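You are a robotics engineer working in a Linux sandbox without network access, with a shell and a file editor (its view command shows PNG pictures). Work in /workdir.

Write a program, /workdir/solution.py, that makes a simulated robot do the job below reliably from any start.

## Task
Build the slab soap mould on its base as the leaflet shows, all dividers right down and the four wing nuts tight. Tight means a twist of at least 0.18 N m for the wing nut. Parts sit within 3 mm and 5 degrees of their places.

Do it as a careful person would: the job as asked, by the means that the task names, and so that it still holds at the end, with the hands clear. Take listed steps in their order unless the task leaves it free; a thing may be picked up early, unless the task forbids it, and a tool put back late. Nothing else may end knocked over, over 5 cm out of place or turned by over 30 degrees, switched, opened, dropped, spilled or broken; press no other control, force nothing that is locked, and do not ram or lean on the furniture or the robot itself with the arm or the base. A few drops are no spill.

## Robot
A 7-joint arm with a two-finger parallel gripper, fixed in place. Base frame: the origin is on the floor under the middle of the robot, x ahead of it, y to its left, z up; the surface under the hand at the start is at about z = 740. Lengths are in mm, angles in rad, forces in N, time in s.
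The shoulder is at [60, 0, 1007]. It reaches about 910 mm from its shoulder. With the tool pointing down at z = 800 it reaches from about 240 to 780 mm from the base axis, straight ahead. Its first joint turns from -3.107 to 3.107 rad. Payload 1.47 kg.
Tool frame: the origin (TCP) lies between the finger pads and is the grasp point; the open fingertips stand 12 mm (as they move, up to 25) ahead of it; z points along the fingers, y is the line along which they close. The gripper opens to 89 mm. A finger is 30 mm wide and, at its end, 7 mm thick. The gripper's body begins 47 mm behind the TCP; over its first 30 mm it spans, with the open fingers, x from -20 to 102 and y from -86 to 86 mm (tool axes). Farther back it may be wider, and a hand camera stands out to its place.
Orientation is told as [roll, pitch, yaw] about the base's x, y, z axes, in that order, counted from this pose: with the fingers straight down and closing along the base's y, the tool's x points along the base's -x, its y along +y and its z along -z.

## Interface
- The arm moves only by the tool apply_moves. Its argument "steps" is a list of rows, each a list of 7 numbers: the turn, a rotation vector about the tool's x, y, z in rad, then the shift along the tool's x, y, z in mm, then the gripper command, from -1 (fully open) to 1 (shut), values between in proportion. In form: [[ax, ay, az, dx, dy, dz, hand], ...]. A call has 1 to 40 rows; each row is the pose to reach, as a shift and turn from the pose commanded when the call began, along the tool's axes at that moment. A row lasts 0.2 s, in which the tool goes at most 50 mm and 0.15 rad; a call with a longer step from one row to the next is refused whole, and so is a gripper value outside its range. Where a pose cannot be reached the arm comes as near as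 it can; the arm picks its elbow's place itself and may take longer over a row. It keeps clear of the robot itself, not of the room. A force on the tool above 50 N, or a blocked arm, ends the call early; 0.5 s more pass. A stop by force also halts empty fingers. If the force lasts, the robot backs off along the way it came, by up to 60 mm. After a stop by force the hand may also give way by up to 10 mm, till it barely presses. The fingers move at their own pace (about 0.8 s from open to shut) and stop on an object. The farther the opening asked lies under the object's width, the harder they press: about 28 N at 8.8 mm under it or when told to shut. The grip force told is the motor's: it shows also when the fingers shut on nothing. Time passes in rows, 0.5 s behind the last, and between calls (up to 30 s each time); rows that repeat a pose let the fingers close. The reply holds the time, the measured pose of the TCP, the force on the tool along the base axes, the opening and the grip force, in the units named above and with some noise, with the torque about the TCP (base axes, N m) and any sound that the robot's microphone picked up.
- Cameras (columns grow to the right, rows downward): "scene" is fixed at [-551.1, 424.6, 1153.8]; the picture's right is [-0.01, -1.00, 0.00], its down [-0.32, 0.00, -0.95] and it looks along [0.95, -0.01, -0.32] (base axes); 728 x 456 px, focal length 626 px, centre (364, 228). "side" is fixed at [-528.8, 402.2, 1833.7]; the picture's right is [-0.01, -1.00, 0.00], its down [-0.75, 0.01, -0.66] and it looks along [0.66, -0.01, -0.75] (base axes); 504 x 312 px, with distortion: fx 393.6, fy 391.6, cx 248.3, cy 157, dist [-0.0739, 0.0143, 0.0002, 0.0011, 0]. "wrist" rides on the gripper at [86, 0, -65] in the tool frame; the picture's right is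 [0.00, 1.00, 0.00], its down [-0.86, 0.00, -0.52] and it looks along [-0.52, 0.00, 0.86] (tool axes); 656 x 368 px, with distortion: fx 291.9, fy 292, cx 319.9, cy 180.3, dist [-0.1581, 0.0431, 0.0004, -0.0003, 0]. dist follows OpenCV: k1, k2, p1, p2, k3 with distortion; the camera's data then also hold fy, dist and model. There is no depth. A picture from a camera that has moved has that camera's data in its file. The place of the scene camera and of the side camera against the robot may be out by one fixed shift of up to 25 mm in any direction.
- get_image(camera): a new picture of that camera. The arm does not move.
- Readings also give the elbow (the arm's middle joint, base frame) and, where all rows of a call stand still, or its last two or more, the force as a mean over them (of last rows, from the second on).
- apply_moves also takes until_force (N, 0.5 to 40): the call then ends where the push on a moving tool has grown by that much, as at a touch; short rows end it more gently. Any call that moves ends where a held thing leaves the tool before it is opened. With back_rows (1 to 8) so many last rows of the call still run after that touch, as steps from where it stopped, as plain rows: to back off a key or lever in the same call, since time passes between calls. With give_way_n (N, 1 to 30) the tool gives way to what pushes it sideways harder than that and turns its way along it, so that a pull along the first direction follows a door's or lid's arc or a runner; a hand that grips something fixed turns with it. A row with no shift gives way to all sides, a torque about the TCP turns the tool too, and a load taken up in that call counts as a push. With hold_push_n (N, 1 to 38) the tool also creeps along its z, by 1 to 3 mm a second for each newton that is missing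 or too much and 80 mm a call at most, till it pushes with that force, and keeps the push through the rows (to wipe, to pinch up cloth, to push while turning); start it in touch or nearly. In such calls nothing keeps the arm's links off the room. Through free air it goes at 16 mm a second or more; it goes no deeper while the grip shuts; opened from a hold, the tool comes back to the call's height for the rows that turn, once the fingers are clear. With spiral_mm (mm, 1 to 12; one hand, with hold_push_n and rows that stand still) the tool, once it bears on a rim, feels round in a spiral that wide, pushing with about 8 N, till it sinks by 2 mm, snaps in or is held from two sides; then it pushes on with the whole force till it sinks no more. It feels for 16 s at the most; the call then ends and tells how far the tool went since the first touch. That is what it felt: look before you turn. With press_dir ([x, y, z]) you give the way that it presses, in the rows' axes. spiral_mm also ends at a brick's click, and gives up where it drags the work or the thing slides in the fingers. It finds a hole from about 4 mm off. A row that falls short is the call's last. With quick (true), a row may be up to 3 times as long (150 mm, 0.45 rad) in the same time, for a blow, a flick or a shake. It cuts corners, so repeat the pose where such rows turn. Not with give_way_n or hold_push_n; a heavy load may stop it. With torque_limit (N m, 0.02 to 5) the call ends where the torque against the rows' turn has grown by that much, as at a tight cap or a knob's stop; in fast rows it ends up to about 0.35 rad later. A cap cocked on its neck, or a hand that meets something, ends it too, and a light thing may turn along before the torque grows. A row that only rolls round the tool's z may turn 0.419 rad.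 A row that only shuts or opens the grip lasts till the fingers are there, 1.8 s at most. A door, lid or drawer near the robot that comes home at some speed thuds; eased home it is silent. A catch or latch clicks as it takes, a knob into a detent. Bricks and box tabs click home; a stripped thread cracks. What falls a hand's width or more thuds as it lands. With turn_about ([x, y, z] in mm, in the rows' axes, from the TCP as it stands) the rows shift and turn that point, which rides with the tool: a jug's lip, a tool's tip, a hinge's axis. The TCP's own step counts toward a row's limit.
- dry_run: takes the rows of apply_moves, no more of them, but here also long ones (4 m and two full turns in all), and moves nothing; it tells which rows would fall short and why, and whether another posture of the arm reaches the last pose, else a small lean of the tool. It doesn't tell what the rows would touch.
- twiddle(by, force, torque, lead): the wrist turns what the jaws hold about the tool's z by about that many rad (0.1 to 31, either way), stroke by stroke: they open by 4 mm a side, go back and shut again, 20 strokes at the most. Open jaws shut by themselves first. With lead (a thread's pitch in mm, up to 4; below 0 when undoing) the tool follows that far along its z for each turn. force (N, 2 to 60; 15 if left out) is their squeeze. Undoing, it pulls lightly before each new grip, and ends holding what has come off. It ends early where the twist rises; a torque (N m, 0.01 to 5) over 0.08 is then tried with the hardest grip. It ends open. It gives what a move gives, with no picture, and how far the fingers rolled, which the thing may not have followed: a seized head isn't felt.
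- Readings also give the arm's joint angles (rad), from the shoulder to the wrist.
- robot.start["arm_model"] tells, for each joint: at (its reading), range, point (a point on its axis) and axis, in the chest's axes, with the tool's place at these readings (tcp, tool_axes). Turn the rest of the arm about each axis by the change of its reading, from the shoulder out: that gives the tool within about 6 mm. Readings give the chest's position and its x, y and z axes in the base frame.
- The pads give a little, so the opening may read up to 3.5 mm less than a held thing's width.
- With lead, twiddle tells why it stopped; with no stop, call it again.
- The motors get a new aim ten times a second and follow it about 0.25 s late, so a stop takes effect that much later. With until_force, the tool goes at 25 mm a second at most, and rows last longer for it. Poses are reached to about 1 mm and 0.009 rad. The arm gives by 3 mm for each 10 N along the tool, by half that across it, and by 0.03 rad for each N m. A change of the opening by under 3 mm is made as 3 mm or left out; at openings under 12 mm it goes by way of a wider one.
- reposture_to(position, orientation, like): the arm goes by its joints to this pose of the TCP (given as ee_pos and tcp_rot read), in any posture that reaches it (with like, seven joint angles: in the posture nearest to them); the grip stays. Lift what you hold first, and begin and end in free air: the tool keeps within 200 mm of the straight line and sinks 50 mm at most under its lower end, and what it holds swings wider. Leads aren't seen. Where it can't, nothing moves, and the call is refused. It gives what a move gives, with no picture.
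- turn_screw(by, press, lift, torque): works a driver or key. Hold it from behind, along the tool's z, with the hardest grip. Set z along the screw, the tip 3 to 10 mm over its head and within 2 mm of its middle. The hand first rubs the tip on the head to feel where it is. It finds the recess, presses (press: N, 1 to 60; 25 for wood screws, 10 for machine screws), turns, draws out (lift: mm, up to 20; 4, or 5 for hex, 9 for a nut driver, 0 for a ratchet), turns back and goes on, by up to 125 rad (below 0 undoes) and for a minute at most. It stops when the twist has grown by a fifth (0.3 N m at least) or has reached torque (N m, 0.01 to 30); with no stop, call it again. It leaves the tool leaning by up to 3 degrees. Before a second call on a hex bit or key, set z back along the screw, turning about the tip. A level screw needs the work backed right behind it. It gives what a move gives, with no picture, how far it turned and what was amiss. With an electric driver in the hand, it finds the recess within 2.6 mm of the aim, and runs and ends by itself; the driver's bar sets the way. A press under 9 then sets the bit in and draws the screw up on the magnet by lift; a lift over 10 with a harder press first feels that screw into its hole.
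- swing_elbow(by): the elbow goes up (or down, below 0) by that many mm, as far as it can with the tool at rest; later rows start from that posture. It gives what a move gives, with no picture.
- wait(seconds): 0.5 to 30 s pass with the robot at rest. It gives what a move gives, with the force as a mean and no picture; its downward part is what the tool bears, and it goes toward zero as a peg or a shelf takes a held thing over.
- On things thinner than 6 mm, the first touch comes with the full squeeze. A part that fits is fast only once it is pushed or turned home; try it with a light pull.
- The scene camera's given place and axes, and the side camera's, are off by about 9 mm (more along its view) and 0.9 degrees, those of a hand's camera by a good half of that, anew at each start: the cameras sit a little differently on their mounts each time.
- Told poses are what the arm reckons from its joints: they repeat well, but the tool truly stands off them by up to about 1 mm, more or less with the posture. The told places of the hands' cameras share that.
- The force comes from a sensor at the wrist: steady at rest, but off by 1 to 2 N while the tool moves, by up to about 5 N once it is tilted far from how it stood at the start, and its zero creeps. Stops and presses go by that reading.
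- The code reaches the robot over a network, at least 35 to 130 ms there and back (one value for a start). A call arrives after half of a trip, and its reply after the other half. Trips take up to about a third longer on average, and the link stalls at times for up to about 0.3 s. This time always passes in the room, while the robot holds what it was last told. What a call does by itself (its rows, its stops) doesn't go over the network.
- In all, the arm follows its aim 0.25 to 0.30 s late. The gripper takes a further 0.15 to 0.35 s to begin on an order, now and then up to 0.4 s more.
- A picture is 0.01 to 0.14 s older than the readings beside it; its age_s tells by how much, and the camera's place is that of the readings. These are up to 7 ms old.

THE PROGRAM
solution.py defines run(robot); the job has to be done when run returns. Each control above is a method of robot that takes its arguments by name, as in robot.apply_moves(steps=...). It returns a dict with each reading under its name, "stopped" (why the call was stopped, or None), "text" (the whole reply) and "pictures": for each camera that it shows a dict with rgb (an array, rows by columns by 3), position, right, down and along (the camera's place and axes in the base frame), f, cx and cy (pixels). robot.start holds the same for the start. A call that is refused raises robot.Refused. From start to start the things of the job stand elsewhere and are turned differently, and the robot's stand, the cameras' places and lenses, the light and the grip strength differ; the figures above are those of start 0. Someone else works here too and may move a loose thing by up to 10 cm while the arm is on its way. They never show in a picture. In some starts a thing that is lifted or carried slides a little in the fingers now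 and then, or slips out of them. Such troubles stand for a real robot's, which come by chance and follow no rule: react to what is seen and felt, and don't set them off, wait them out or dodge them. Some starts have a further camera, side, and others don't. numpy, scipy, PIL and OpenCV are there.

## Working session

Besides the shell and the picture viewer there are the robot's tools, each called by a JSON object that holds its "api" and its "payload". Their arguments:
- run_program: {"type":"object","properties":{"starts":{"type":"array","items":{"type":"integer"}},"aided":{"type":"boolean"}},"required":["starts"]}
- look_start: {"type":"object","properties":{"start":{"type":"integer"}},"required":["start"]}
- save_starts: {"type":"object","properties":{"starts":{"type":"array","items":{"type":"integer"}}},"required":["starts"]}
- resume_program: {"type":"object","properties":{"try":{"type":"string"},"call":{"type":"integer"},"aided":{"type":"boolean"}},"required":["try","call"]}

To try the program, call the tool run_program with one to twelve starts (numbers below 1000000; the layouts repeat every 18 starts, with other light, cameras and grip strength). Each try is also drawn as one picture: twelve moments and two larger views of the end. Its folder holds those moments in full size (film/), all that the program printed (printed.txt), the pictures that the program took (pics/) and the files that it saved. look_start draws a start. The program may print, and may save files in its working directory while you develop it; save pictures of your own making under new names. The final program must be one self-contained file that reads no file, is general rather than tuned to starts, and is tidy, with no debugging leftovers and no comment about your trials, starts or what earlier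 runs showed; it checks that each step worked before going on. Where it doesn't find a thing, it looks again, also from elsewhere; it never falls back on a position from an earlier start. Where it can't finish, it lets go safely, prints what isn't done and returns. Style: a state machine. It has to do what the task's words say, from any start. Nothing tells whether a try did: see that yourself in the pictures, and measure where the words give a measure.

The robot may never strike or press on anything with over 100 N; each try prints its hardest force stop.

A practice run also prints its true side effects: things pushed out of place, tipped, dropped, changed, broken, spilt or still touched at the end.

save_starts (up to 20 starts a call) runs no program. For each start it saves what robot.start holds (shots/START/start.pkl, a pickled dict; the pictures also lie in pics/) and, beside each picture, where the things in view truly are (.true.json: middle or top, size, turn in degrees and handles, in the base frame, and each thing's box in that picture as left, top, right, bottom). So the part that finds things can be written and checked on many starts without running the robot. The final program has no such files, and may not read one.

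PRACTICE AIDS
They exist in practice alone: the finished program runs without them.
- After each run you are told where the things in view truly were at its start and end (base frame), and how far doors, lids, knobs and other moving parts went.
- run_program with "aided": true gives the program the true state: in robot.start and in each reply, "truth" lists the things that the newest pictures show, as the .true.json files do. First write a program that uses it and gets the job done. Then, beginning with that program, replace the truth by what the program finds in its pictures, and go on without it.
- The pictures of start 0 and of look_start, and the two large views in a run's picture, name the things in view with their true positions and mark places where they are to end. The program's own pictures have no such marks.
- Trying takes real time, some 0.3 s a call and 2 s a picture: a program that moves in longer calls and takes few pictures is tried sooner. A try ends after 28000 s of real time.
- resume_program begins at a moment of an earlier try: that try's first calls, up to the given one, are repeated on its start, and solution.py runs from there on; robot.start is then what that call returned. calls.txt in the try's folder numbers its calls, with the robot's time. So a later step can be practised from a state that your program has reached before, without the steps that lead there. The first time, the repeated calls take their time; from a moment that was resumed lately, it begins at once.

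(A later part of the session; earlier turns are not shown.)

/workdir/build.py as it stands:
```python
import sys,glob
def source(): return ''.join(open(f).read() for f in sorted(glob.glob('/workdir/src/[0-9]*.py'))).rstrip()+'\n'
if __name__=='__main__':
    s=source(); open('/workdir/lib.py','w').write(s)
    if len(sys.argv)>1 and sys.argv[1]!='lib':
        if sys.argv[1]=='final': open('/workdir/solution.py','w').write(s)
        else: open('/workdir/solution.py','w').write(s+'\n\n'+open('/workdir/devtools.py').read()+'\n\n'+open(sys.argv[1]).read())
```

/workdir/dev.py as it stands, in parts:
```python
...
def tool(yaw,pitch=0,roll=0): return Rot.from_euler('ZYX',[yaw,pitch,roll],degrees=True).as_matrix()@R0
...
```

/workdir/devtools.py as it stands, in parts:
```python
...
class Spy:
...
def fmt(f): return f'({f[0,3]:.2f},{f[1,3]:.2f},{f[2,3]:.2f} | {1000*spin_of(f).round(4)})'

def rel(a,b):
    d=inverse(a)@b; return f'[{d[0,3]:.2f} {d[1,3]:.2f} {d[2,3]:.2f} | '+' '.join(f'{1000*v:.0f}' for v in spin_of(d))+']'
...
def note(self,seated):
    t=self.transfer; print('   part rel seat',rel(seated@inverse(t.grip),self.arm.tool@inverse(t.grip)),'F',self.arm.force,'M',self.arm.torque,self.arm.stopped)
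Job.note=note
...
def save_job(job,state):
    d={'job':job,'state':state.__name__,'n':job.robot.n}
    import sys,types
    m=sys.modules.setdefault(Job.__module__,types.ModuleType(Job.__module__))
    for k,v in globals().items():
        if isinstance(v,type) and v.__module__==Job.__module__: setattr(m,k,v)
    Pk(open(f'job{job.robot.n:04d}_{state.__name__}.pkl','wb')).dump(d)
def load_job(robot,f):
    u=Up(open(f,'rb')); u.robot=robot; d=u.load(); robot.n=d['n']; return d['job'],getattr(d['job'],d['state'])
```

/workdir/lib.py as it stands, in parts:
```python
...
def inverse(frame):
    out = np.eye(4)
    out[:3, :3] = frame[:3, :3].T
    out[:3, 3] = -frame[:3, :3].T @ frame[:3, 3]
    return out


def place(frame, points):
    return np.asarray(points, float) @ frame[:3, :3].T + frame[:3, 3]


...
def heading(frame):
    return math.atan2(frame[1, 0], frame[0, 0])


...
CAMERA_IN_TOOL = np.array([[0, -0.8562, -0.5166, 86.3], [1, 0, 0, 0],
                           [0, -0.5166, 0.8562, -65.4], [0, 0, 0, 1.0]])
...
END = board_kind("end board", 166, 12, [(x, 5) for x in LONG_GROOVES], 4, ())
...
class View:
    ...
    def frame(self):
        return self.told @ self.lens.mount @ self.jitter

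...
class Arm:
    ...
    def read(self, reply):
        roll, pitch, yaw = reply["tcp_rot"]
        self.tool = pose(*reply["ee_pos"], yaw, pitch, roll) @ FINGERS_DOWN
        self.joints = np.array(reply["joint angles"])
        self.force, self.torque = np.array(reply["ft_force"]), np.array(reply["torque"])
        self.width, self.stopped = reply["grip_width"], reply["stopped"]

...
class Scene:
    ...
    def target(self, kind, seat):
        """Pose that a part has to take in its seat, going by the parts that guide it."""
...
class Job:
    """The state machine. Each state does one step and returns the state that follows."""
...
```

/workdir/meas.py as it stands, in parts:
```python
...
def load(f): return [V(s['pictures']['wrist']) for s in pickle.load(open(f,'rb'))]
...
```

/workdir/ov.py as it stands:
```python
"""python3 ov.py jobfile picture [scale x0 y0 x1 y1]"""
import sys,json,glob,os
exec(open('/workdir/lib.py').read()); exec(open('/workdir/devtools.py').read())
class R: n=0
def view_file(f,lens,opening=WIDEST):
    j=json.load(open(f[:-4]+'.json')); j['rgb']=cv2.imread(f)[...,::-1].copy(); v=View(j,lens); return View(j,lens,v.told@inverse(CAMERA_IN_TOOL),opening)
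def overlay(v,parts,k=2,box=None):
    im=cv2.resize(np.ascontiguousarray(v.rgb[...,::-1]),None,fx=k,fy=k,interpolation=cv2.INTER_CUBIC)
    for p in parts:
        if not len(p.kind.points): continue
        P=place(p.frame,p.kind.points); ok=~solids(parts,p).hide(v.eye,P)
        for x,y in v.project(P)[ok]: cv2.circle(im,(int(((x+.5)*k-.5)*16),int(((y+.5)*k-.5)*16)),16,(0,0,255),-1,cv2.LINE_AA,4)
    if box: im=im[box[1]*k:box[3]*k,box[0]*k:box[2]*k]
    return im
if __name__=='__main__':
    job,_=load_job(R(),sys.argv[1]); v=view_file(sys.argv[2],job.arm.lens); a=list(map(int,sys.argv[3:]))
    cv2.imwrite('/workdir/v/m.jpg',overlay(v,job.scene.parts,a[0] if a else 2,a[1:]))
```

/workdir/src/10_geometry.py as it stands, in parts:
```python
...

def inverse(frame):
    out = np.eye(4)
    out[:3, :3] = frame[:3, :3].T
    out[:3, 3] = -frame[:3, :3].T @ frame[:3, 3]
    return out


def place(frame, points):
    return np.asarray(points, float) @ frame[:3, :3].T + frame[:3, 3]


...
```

View /workdir/v/m.jpg

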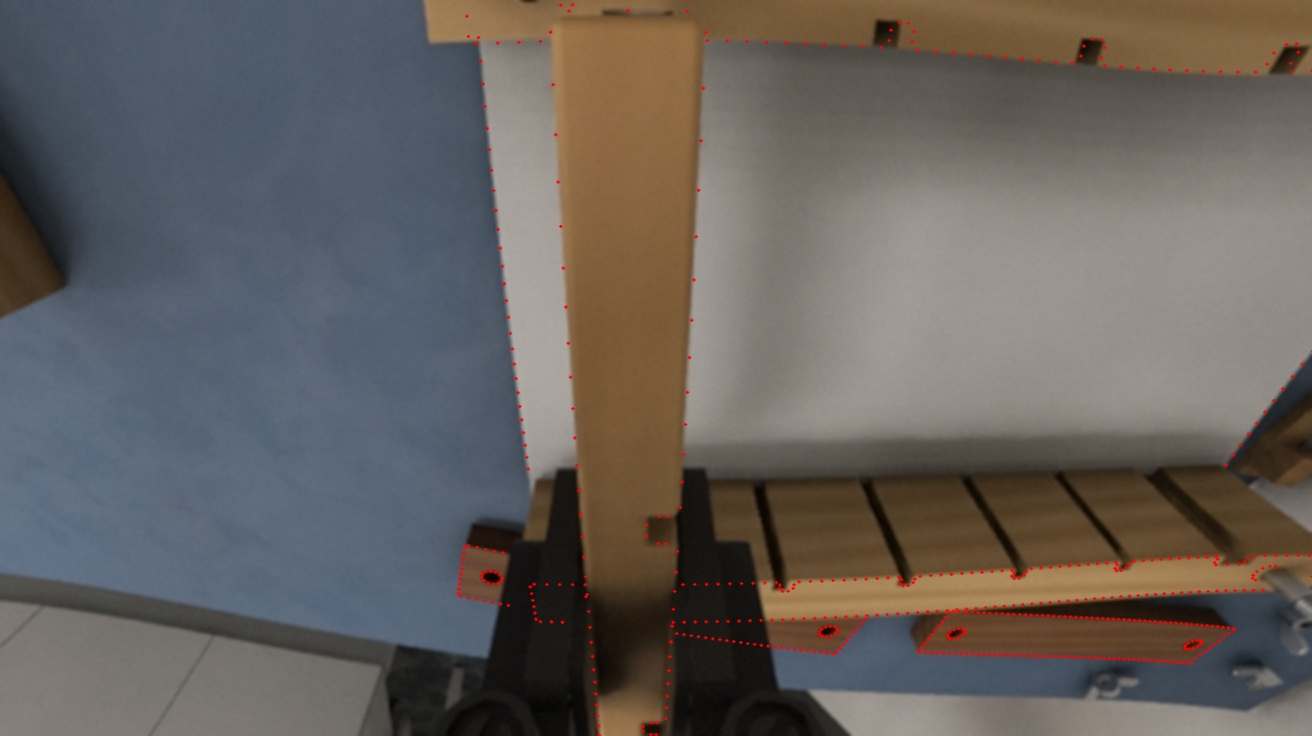

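```bash
cd /workdir; cat > q2.py <<'E'
exec(open('ov.py').read().split("if __name__")[0])
job,_=load_job(R(),'runs/012_start0/job0098_insert.pkl'); v=view_file('runs/012_start0/pics/118_wrist.png',job.arm.lens)
sc=job.scene
for p in sc.built: print(rel(sc.base.frame@p.seat,p.frame), place(inverse(p.frame),v.eye))
print(rel(sc.target(END,job.transfer.seat),job.transfer.part.frame))
cv2.imwrite('v/m.jpg',np.vstack([overlay(v,[sc.built[1]],3,(180,0,656,70)),overlay(v,[sc.built[0]],3,(180,220,656,350))]))
E
python3 q2.py
```

```text
[0.25 0.49 0.00 | -0 -0 -2] [-111.08  167.68  171.52]
[0.16 -0.19 0.00 | 0 -0 -5] [108.3    8.98 171.52]
[-0.23 -5.57 71.73 | -1 1 12]
```

View /workdir/v/m.jpg

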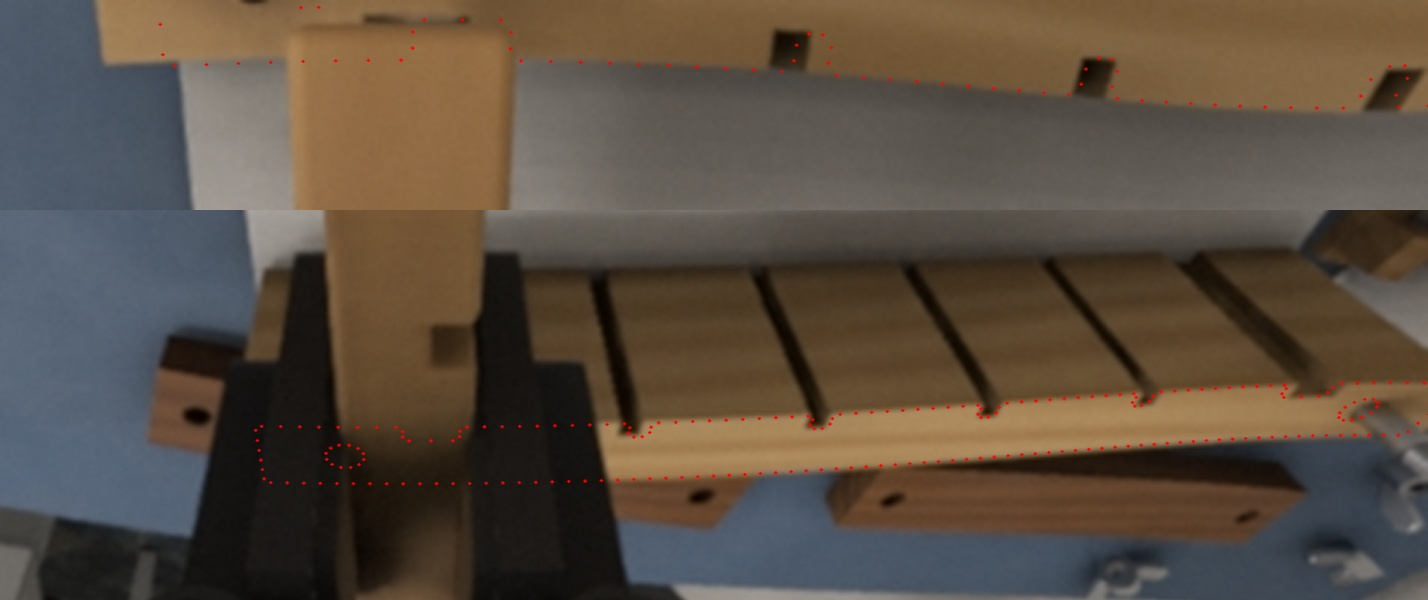

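```bash
cd /workdir; cat > q2.py <<'E'
exec(open('ov.py').read().split("if __name__")[0])
for f in sorted(glob.glob('runs/012_start0/job*')):
    job,_=load_job(R(),f); sc=job.scene; print(f[-18:],fmt(sc.base.frame),np.degrees(heading(sc.base.frame)), fmt(job.arm.lens.mount), job.arm.tool[:3,3])
v=view_file('runs/012_start0/pics/118_wrist.png',job.arm.lens)
print(fmt(v.frame),fmt(v.told), rel(job.arm.tool@CAMERA_IN_TOOL,v.told))
print([fmt(p.frame) for p in sc.built], fmt(sc.target(END,job.transfer.seat)))
E
python3 q2.py; grep -n "" runs/012_start0/calls.txt | sed -n 36,44p
```

```text
job0040_choose.pkl (360.66,448.47,740.02 | [  -0.   -0. -585.]) -33.5185543493127 (0.75,-3.91,14.64 | [-10.1   8.1  -1.3]) [  57.5  645.  1069.2]
/job0050_align.pkl (360.66,448.47,740.02 | [  -0.   -0. -585.]) -33.5185543493127 (0.75,-3.91,14.64 | [-10.1   8.1  -1.3]) [311.2 373.4 911.8]
job0052_insert.pkl (360.93,448.55,740.02 | [  -0.    -0.  -584.9]) -33.511324459459246 (0.75,-3.91,14.64 | [-10.1   8.1  -1.3]) [311.3 373.4 912.2]
job0062_choose.pkl (360.93,448.55,740.02 | [  -0.    -0.  -584.9]) -33.511324459459246 (0.75,-3.91,14.64 | [-10.1   8.1  -1.3]) [311.7 373.2 873.6]
/job0073_align.pkl (360.93,448.55,740.02 | [  -0.    -0.  -584.9]) -33.511324459459246 (0.75,-3.91,14.64 | [-10.1   8.1  -1.3]) [410.8 524.1 912.1]
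job0075_insert.pkl (359.39,448.27,740.02 | [  -0.    -0.  -584.4]) -33.483639942023174 (0.75,-3.91,14.64 | [-10.1   8.1  -1.3]) [410.6 523.8 911.8]
job0085_choose.pkl (359.39,448.27,740.02 | [  -0.    -0.  -584.4]) -33.483639942023174 (0.75,-3.91,14.64 | [-10.1   8.1  -1.3]) [408.7 523.2 870.2]
/job0096_align.pkl (359.39,448.27,740.02 | [  -0.    -0.  -584.4]) -33.483639942023174 (0.75,-3.91,14.64 | [-10.1   8.1  -1.3]) [264.3 511.5 881.8]
job0098_insert.pkl (360.07,447.87,740.02 | [   0.    -0.  -582.8]) -33.39069609790736 (0.75,-3.91,14.64 | [-10.1   8.1  -1.3]) [264.4 511.7 882.3]
(310.09,579.61,933.03 | [2495.7 -746.1 -205.8]) (311.80,583.50,947.60 | [2505.3 -753.8 -212.3]) [-0.19 -0.23 0.38 | -2 -1 1]
['(311.01,373.00,761.52 | [   0.   -0. -585.])', '(409.57,523.25,761.52 | [  -0.    -0.  2553.8])'] (268.57,508.20,761.52 | [   -0.     -0.  -2167.4])
36:36 44.2 s wait
37:37 44.2 s get_image
38:38 46.0 s reposture_to
39:39 47.1 s wait
40:40 47.2 s get_image
41:41 80.0 s apply_moves
42:42 82.9 s reposture_to
43:43 84.0 s wait
44:44 84.0 s get_image
```

```bash
cd /workdir; python3 - <<'E'
s=open('src/10_geometry.py').read()
i=s.index('def inverse'); j=s.index('def place')
s=s[:i]+'''def inverse(frame):
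    return np.linalg.inv(frame)


'''+s[j:]
open('src/10_geometry.py','w').write(s)
E
cat > x_a.py <<'E'
def run(robot):
    robot=Spy(robot,False); job=Job(robot); state=job.survey
    try:
      while state:
        print('==',robot.n,state.__name__,job.transfer.part.kind.name if job.transfer else '', round(time.time()-robot.t0))
        if state.__name__ in('choose','insert','align'): save_job(job,state)
        state=state(); LOUD[0]=True
    except Setback as e: print('SETBACK',e)
    print('\n'*30)
E
sed -i "s/'M',self.arm.torque,self.arm.stopped/'M',self.arm.torque,'STOP' if self.arm.stopped else ''/" devtools.py
python3 build.py x_a.py
```

```text
(no output)
```

{"api": "run_program", "payload": {"starts": [0], "aided": true}}

```text
start 0: the program ran to its end; ended at 513 s after 326 calls; force stops 0; side effects: none; picture: runs/013_start0/film.png
truly, at the start (base frame, mm): mould base middle [361.0, 449.0, 791.0], turned -33.0 degrees; side board middle [170.0, 551.0, 765.0], turned -136.0 degrees; end board middle [138.0, 655.0, 765.0], turned -137.0 degrees; clamp bar middle [183.0, 356.0, 747.0], turned -139.0 degrees; side board middle [129.0, 591.0, 765.0], turned -137.0 degrees; end board middle [110.0, 711.0, 765.0], turned -123.0 degrees; clamp bar middle [366.0, 175.0, 747.0], turned 46.0 degrees; long divider middle [609.0, 194.0, 779.0], turned 42.0 degrees; long divider middle [631.0, 170.0, 779.0], turned 42.0 degrees; cross divider middle [523.0, 289.0, 779.0], turned 42.0 degrees; cross divider middle [545.0, 265.0, 779.0], turned 42.0 degrees; cross divider middle [566.0, 241.0, 779.0], turned 42.0 degrees; cross divider middle [588.0, 217.0, 779.0], turned 42.0 degrees; wing nut middle [378.0, 73.0, 748.0], turned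 5.0 degrees; wing nut middle [472.0, 20.0, 748.0], turned -73.0 degrees; wing nut middle [500.0, 82.0, 750.0], turned 37.0 degrees
truly, at the end (base frame, mm): mould base middle [361.0, 449.0, 791.0], turned -33.0 degrees; side board middle [312.0, 374.0, 787.0], turned -33.0 degrees; end board middle [267.0, 512.0, 787.0], turned -123.0 degrees; clamp bar middle [249.0, 522.0, 819.0], turned -34.0 degrees; side board middle [411.0, 524.0, 787.0], turned 147.0 degrees; end board middle [457.0, 386.0, 787.0], turned 57.0 degrees; clamp bar middle [473.0, 376.0, 819.0], turned 146.0 degrees; long divider middle [377.0, 472.0, 795.0], turned -33.0 degrees; long divider middle [347.0, 427.0, 795.0], turned -33.0 degrees; cross divider middle [417.0, 413.0, 795.0], turned 57.0 degrees; cross divider middle [307.0, 486.0, 795.0], turned 57.0 degrees; cross divider middle [381.0, 437.0, 795.0], turned 57.0 degrees; cross divider middle [344.0, 461.0, 795.0], turned 57.0 degrees; wing nut middle [378.0, 73.0, 748.0], turned 5.0 degrees; wing nut middle [472.0, 20.0, 748.0], turned -73.0 degrees; wing nut middle [500.0, 82.0, 750.0], turned 37.0 degrees
294
   fit cross dividerx1 1.00 [0.00 0.24 -1.31 | -3 -10 0]
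   fit basex10 0.77 [-0.16 -0.24 -0.00 | -0 0 0]
   fit side boardx1 0.97 [-0.29 0.05 0.00 | 0 0 -0]
   fit side boardx1 0.95 [0.22 0.10 0.00 | -0 -0 -1]
== 268 insert cross divider 295
   part rel seat [0.27 0.16 53.35 | 0 -3 3] F [-0.1  0.1 -0.3] M [-0.02  0.01  0.01] 
   part rel seat [-0.33 -0.03 44.26 | 0 -1 3] F [ 0.   0.2 -0.2] M [-0.04  0.01  0.01] 
   part rel seat [0.19 0.11 25.35 | 0 -3 3] F [-0.1  0.1 -0.3] M [-0.03  0.01  0.02] 
   part rel seat [0.17 0.30 3.16 | 0 -1 3] F [-0.1  0.3 -0.4] M [-0.06 -0.01  0.01] 
   part rel seat [1.33 -0.45 -0.95 | 0 -11 3] F [-1.  -0.5  3. ] M [ 0.15 -0.1   0.01] 
== 274 release cross divider 305
   fit cross dividerx1 0.96 [-0.66 -0.53 -0.00 | -0 -0 1]
== 278 choose cross divider 308
== 278 approach clamp bar 308
   fit clamp barx1 0.92 [0.02 -0.12 -0.00 | 0 0 2]
== 283 grasp clamp bar 313
== 287 carry clamp bar 317
== 290 align clamp bar 321
   fit clamp barx1 0.98 [-0.00 0.15 -0.46 | -0 -3 0]
   fit basex11 0.79 [0.63 -0.02 0.00 | 0 -0 1]
== 292 insert clamp bar 322
   part rel seat [-0.08 0.42 34.60 | -3 -1 -5] F [ 0.  -0.1 -0.9] M [0.01 0.01 0.02] 
   part rel seat [-0.11 -0.08 25.70 | -3 -1 -5] F [ 0.   0.  -0.6] M [0.   0.   0.01] 
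   part rel seat [0.17 0.27 15.40 | -1 -1 -5] F [ 0.   0.1 -0.5] M [-0.01  0.01  0.01] 
   part rel seat [0.16 -0.09 3.20 | -1 -1 -4] F [-0.1  0.4 -0.9] M [-0.02  0.04  0.04] 
   part rel seat [0.14 -0.14 -0.20 | -1 -3 -4] F [-0.2 -1.1  5.2] M [-0.32  0.24  0.12] 
== 298 release clamp bar 329
   fit clamp barx1 0.86 [0.63 -0.12 -0.00 | -0 -0 -3]
== 302 choose clamp bar 333
== 302 approach clamp bar 333
   fit clamp barx1 0.81 [-0.21 -0.32 -0.00 | 0 0 0]
== 307 grasp clamp bar 336
== 311 carry clamp bar 339
== 314 align clamp bar 346
   fit clamp barx1 0.93 [0.00 0.25 -0.16 | -1 -5 -1]
   fit basex12 0.75 [-1.14 0.40 0.00 | 0 0 -1]
== 316 insert clamp bar 348
   part rel seat [0.60 0.06 34.90 | 2 -4 -2] F [ 0.2  0.1 -0.8] M [-0.03  0.04  0.01] 
   part rel seat [-0.01 0.04 25.30 | 2 -3 -2] F [ 0.2 -0.2 -0.9] M [0.02 0.04 0.02] 
   part rel seat [0.15 0.15 15.60 | 2 -3 -3] F [ 0.3 -0.1 -0.5] M [0.01 0.06 0.02] 
   part rel seat [0.40 -0.02 3.10 | 3 -3 -1] F [ 0.4  0.  -0.7] M [-0.02  0.06  0.  ] 
   part rel seat [0.73 -0.05 0.30 | 1 -7 -3] F [0.9 0.6 3. ] M [ 0.3  -0.22  0.  ] 
== 322 release clamp bar 355
   fit clamp barx1 0.59 [0.22 -0.23 0.00 | 0 -0 -5]
== 326 choose clamp bar 359
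```

```bash
cd /workdir; grep -v "^$" runs/013_start0/printed.txt | grep -v "== .* \(grasp\|carry\|choose\|release\|align\|insert\)" | tail -n +24
```

```text
   fit end boardx1 0.97 [0.36 0.05 -0.34 | -1 -1 -1]
   fit basex3 0.99 [0.67 -0.25 0.00 | 0 0 0]
   fit side boardx1 1.00 [0.34 0.04 0.00 | -0 -0 0]
   fit side boardx1 0.98 [-0.11 0.04 0.00 | 0 0 -1]
   part rel seat [-0.05 0.06 53.62 | -1 -1 -6] F [ 0.1 -0.4 -0.6] M [0.05 0.02 0.  ] 
   part rel seat [0.14 0.21 44.22 | -3 -1 -4] F [-0.1  0.3 -0.6] M [0.04 0.04 0.04] 
   part rel seat [0.15 0.31 25.12 | -1 -1 -6] F [-0.2 -0.4 -0.4] M [ 0.06 -0.03  0.  ] 
   part rel seat [-0.19 0.45 3.22 | -1 -1 -6] F [ 0.  -0.3 -0.4] M [ 0.04 -0.01  0.01] 
   part rel seat [-0.97 0.18 0.22 | -1 -1 -6] F [-0.5 -1.6  4.8] M [-0.06  0.05  0.  ] 
   fit end boardx1 0.93 [0.04 0.11 -0.00 | -0 -0 -5]
== 108 approach end board 110
   fit end boardx1 0.83 [-0.81 0.45 -0.00 | -0 0 -2]
   fit end boardx1 0.85 [-0.64 0.06 -1.45 | -1 8 -0]
   fit basex4 0.99 [-0.15 0.66 0.00 | 0 -0 1]
   fit side boardx1 0.00 [0.00 -0.00 0.00 | 0 -0 -0]
   fit side boardx1 0.98 [0.05 -0.01 0.00 | -0 -0 0]
   part rel seat [0.24 -0.52 53.49 | -3 -1 0] F [ 0.  -0.4 -0.2] M [ 0.06 -0.02  0.  ] 
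   part rel seat [0.64 -0.12 47.09 | -1 -5 -2] F [-2.4 -2.3  4.6] M [ 0.17  0.   -0.04] 
   part rel seat [-0.50 -0.05 25.24 | -3 1 -2] F [-1.1 -2.2 -0.2] M [0.04 0.02 0.  ] 
   part rel seat [-0.48 -0.28 3.74 | -1 5 -2] F [-1.6 -1.5  1.6] M [ 0.01  0.09 -0.07] 
   part rel seat [0.33 -0.42 -0.04 | -3 6 -2] F [-0.5  0.2  3. ] M [-0.22  0.2  -0.05] 
   fit end boardx1 0.86 [0.85 -0.47 -0.00 | 0 0 -2]
== 130 approach long divider 137
   fit long dividerx1 0.90 [-0.06 -0.05 -0.00 | 0 0 -2]
   fit long dividerx1 0.82 [-0.16 -0.04 0.22 | 0 -12 1]
   fit basex5 0.94 [0.36 -0.16 0.00 | 0 -0 -2]
   fit end boardx1 0.00 [-0.00 0.00 0.00 | 0 -0 -0]
   fit end boardx1 0.66 [-0.12 0.19 -0.00 | -0 0 1]
   part rel seat [-0.22 -0.04 53.59 | 2 0 3] F [-0.3 -0.4 -0.1] M [ 0.05 -0.04  0.  ] 
   part rel seat [-0.41 0.44 44.59 | 2 0 3] F [ 0.  -0.1 -0.1] M [0.03 0.01 0.01] 
   part rel seat [-0.57 -0.06 25.09 | 2 2 3] F [-1.4  0.4 -0.2] M [ 0.04  0.03 -0.01] 
   part rel seat [-0.61 -0.17 3.69 | 2 0 2] F [-2.1  1.3  0. ] M [ 0.01 -0.02  0.01] 
   part rel seat [-0.23 1.16 0.88 | 5 -10 -1] F [-3.3  1.   4.9] M [-0.23 -0.27 -0.08] 
   fit long dividerx1 0.91 [-0.44 1.19 -0.00 | -0 -0 -3]
== 155 approach long divider 165
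   fit long dividerx1 0.94 [-0.85 -0.12 -0.00 | -0 0 -1]
   fit long dividerx1 0.83 [0.57 -0.00 0.44 | 0 -7 -2]
   fit basex6 0.87 [0.07 -0.15 0.00 | -0 -0 -0]
   fit end boardx1 0.00 [0.00 -0.00 -0.00 | 0 -0 0]
   fit end boardx1 1.00 [0.01 -0.02 0.00 | -0 -0 -0]
   part rel seat [0.02 0.26 53.20 | 2 2 -4] F [-0.1 -0.5 -0.3] M [ 0.08 -0.02  0.01] 
   part rel seat [-0.55 0.21 44.60 | 2 4 -4] F [-1.7  0.7  0. ] M [0.08 0.   0.01] 
   part rel seat [-0.71 0.43 25.60 | 2 6 -4] F [-2.1  0.9 -0.5] M [ 0.07  0.1  -0.01] 
   part rel seat [-0.77 0.30 3.80 | 2 1 -4] F [-2.4  1.5  0.3] M [-0.01 -0.02  0.  ] 
   part rel seat [-0.57 0.83 0.80 | 3 -5 -5] F [-3.9  1.4  4.5] M [-0.18 -0.18 -0.08] 
   fit long dividerx1 0.90 [-0.54 0.54 0.00 | -0 -0 -2]
== 178 approach cross divider 198
   fit cross dividerx1 0.96 [0.20 0.05 -0.00 | 0 0 -0]
   fit cross dividerx1 1.00 [0.77 0.09 -2.00 | -1 -15 0]
   fit basex7 0.65 [-0.02 0.07 0.00 | 0 -0 -1]
   fit side boardx1 0.94 [-0.13 0.51 0.00 | -0 -0 -0]
   fit side boardx1 0.99 [-0.32 -0.33 0.00 | -0 0 3]
   part rel seat [0.28 -0.07 53.25 | 2 -2 -3] F [ 0.   0.1 -0.1] M [-0.02  0.02  0.02] 
   part rel seat [0.31 -0.29 43.85 | 2 -2 -3] F [ 0.1  0.  -0.3] M [0.01 0.02 0.01] 
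   part rel seat [0.32 0.15 24.75 | 2 -3 -1] F [ 0.  -0.2  0. ] M [0.05 0.02 0.01] 
   part rel seat [0.84 -0.10 3.15 | 2 -3 -1] F [-0.1  0.2 -0.1] M [-0.03 -0.02  0.02] 
   part rel seat [1.14 -0.00 -1.35 | 1 -9 -1] F [-0.3 -0.6  2.4] M [ 0.17 -0.11  0.02] 
   fit cross dividerx1 0.96 [0.03 -0.32 -0.00 | 0 -0 -1]
== 202 approach cross divider 224
   fit cross dividerx1 0.98 [0.45 -0.01 -0.00 | -0 0 0]
   fit cross dividerx1 0.98 [0.01 -0.07 -1.72 | 1 -11 1]
   fit basex8 0.73 [-0.13 0.06 0.00 | 0 -0 1]
   fit side boardx1 0.92 [-0.31 -0.01 0.00 | 0 -0 -0]
   fit side boardx1 0.91 [0.33 -0.22 0.00 | -0 -0 0]
   part rel seat [-0.28 0.22 52.46 | -3 -0 3] F [ 0.  -0.1 -0.2] M [ 0.02 -0.01  0.01] 
   part rel seat [-0.00 0.16 44.16 | -3 -0 3] F [-0.2 -0.3 -0.4] M [ 0.06 -0.02  0.01] 
   part rel seat [0.08 -0.50 25.36 | -3 -0 3] F [-0.1 -0.2 -0.1] M [ 0.04 -0.01  0.02] 
   part rel seat [0.27 -0.25 2.96 | -3 -0 3] F [ 0.1  0.  -0.4] M [-0.01  0.02  0.01] 
   part rel seat [1.02 -0.49 -1.05 | -2 -10 3] F [-1.8 -2.3  3.6] M [ 0.25 -0.15  0.03] 
   fit cross dividerx1 0.95 [-0.03 -0.18 0.00 | -0 -0 -1]
== 228 approach cross divider 251
   fit cross dividerx1 0.97 [0.72 0.33 -0.00 | 0 0 0]
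   fit cross dividerx1 0.98 [0.01 0.18 -1.76 | -2 -14 1]
   fit basex9 0.75 [-0.08 0.18 0.00 | 0 0 0]
   fit side boardx1 0.94 [0.20 -0.01 0.00 | 0 -0 -0]
   fit side boardx1 0.96 [-0.25 -0.02 0.00 | -0 0 0]
   part rel seat [-0.51 0.12 53.51 | 1 -2 2] F [-0.1  0.2 -0.3] M [-0.04 -0.02  0.01] 
   part rel seat [-0.09 0.39 44.21 | 1 -2 2] F [-0.2  0.2 -0.1] M [-0.02 -0.02  0.01] 
   part rel seat [0.07 -0.22 25.01 | 1 -2 2] F [ 0.   0.3 -0.3] M [-0.04  0.02  0.02] 
   part rel seat [-0.09 0.39 3.71 | 1 -2 2] F [ 0.2  0.3 -0.2] M [-0.04  0.05  0.01] 
   part rel seat [0.83 0.53 -1.00 | 1 -10 3] F [-1.3 -1.1  2.9] M [ 0.16 -0.16  0.02] 
   fit cross dividerx1 0.94 [-0.03 0.19 -0.00 | -0 -0 1]
== 252 approach cross divider 280
   fit cross dividerx1 0.97 [0.56 0.06 -0.00 | 0 0 1]
   fit cross dividerx1 1.00 [0.00 0.24 -1.31 | -3 -10 0]
   fit basex10 0.77 [-0.16 -0.24 -0.00 | -0 0 0]
   fit side boardx1 0.97 [-0.29 0.05 0.00 | 0 0 -0]
   fit side boardx1 0.95 [0.22 0.10 0.00 | -0 -0 -1]
   part rel seat [0.27 0.16 53.35 | 0 -3 3] F [-0.1  0.1 -0.3] M [-0.02  0.01  0.01] 
   part rel seat [-0.33 -0.03 44.26 | 0 -1 3] F [ 0.   0.2 -0.2] M [-0.04  0.01  0.01] 
   part rel seat [0.19 0.11 25.35 | 0 -3 3] F [-0.1  0.1 -0.3] M [-0.03  0.01  0.02] 
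   part rel seat [0.17 0.30 3.16 | 0 -1 3] F [-0.1  0.3 -0.4] M [-0.06 -0.01  0.01] 
   part rel seat [1.33 -0.45 -0.95 | 0 -11 3] F [-1.  -0.5  3. ] M [ 0.15 -0.1   0.01] 
   fit cross dividerx1 0.96 [-0.66 -0.53 -0.00 | -0 -0 1]
== 278 approach clamp bar 308
   fit clamp barx1 0.92 [0.02 -0.12 -0.00 | 0 0 2]
   fit clamp barx1 0.98 [-0.00 0.15 -0.46 | -0 -3 0]
   fit basex11 0.79 [0.63 -0.02 0.00 | 0 -0 1]
   part rel seat [-0.08 0.42 34.60 | -3 -1 -5] F [ 0.  -0.1 -0.9] M [0.01 0.01 0.02] 
   part rel seat [-0.11 -0.08 25.70 | -3 -1 -5] F [ 0.   0.  -0.6] M [0.   0.   0.01] 
   part rel seat [0.17 0.27 15.40 | -1 -1 -5] F [ 0.   0.1 -0.5] M [-0.01  0.01  0.01] 
   part rel seat [0.16 -0.09 3.20 | -1 -1 -4] F [-0.1  0.4 -0.9] M [-0.02  0.04  0.04] 
   part rel seat [0.14 -0.14 -0.20 | -1 -3 -4] F [-0.2 -1.1  5.2] M [-0.32  0.24  0.12] 
   fit clamp barx1 0.86 [0.63 -0.12 -0.00 | -0 -0 -3]
== 302 approach clamp bar 333
   fit clamp barx1 0.81 [-0.21 -0.32 -0.00 | 0 0 0]
   fit clamp barx1 0.93 [0.00 0.25 -0.16 | -1 -5 -1]
   fit basex12 0.75 [-1.14 0.40 0.00 | 0 0 -1]
   part rel seat [0.60 0.06 34.90 | 2 -4 -2] F [ 0.2  0.1 -0.8] M [-0.03  0.04  0.01] 
   part rel seat [-0.01 0.04 25.30 | 2 -3 -2] F [ 0.2 -0.2 -0.9] M [0.02 0.04 0.02] 
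   part rel seat [0.15 0.15 15.60 | 2 -3 -3] F [ 0.3 -0.1 -0.5] M [0.01 0.06 0.02] 
   part rel seat [0.40 -0.02 3.10 | 3 -3 -1] F [ 0.4  0.  -0.7] M [-0.02  0.06  0.  ] 
   part rel seat [0.73 -0.05 0.30 | 1 -7 -3] F [0.9 0.6 3. ] M [ 0.3  -0.22  0.  ] 
   fit clamp barx1 0.59 [0.22 -0.23 0.00 | 0 -0 -5]
```

View /workdir/runs/013_start0/film.png

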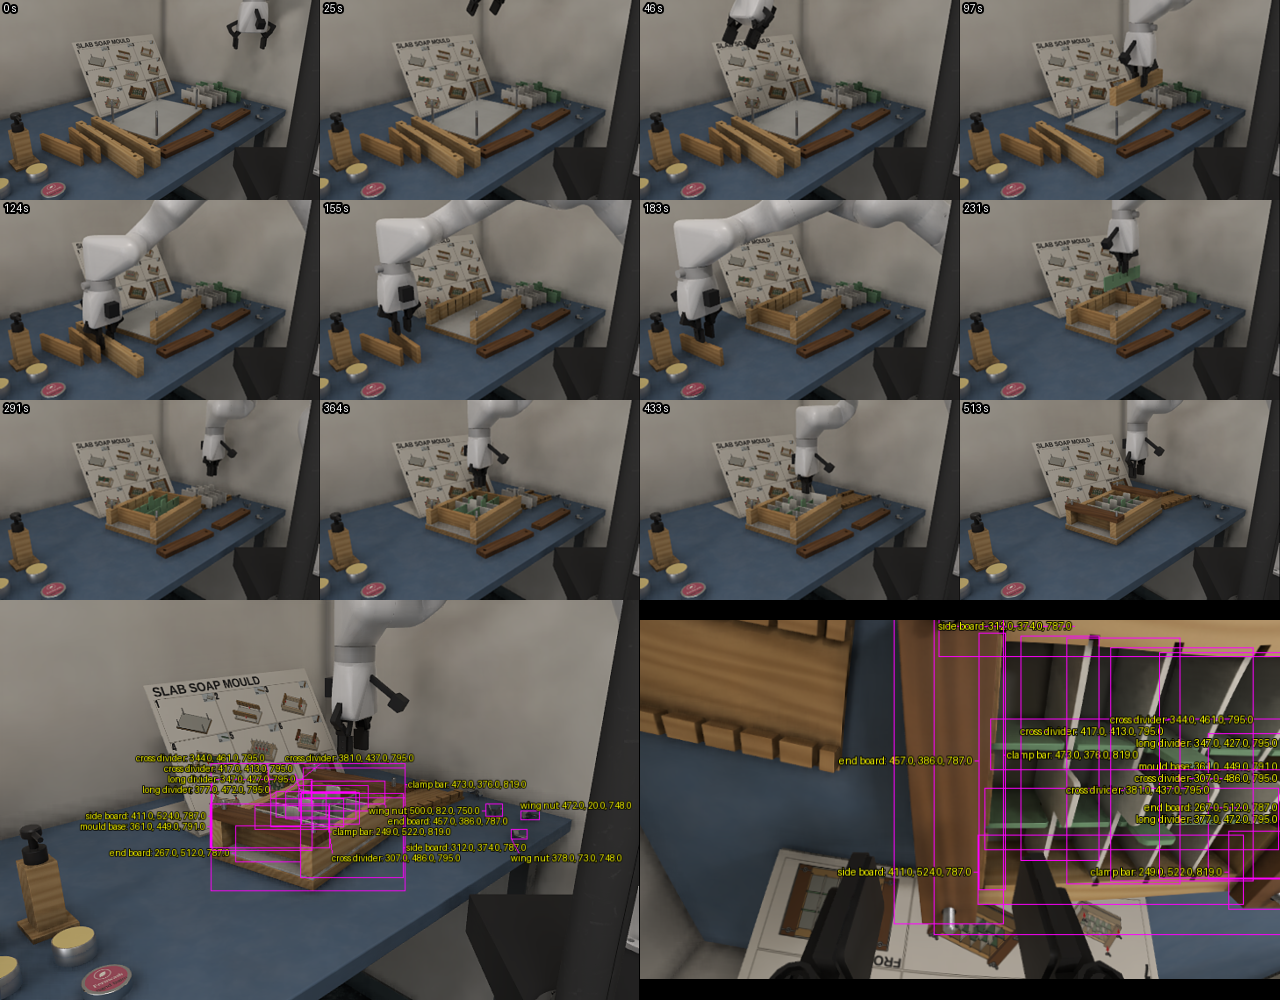

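```bash
cd /workdir
python3 - <<'E'
import pickle,cv2,numpy as np
S=pickle.load(open('runs/004_start0/shots.pkl','rb'))
ims=[s['pictures']['wrist']['rgb'][...,::-1] for s in S[22:30]]
cv2.imwrite('v/n.jpg',np.vstack([np.hstack(ims[i:i+2]) for i in range(0,8,2)]))
E
```

```text
(no output)
```

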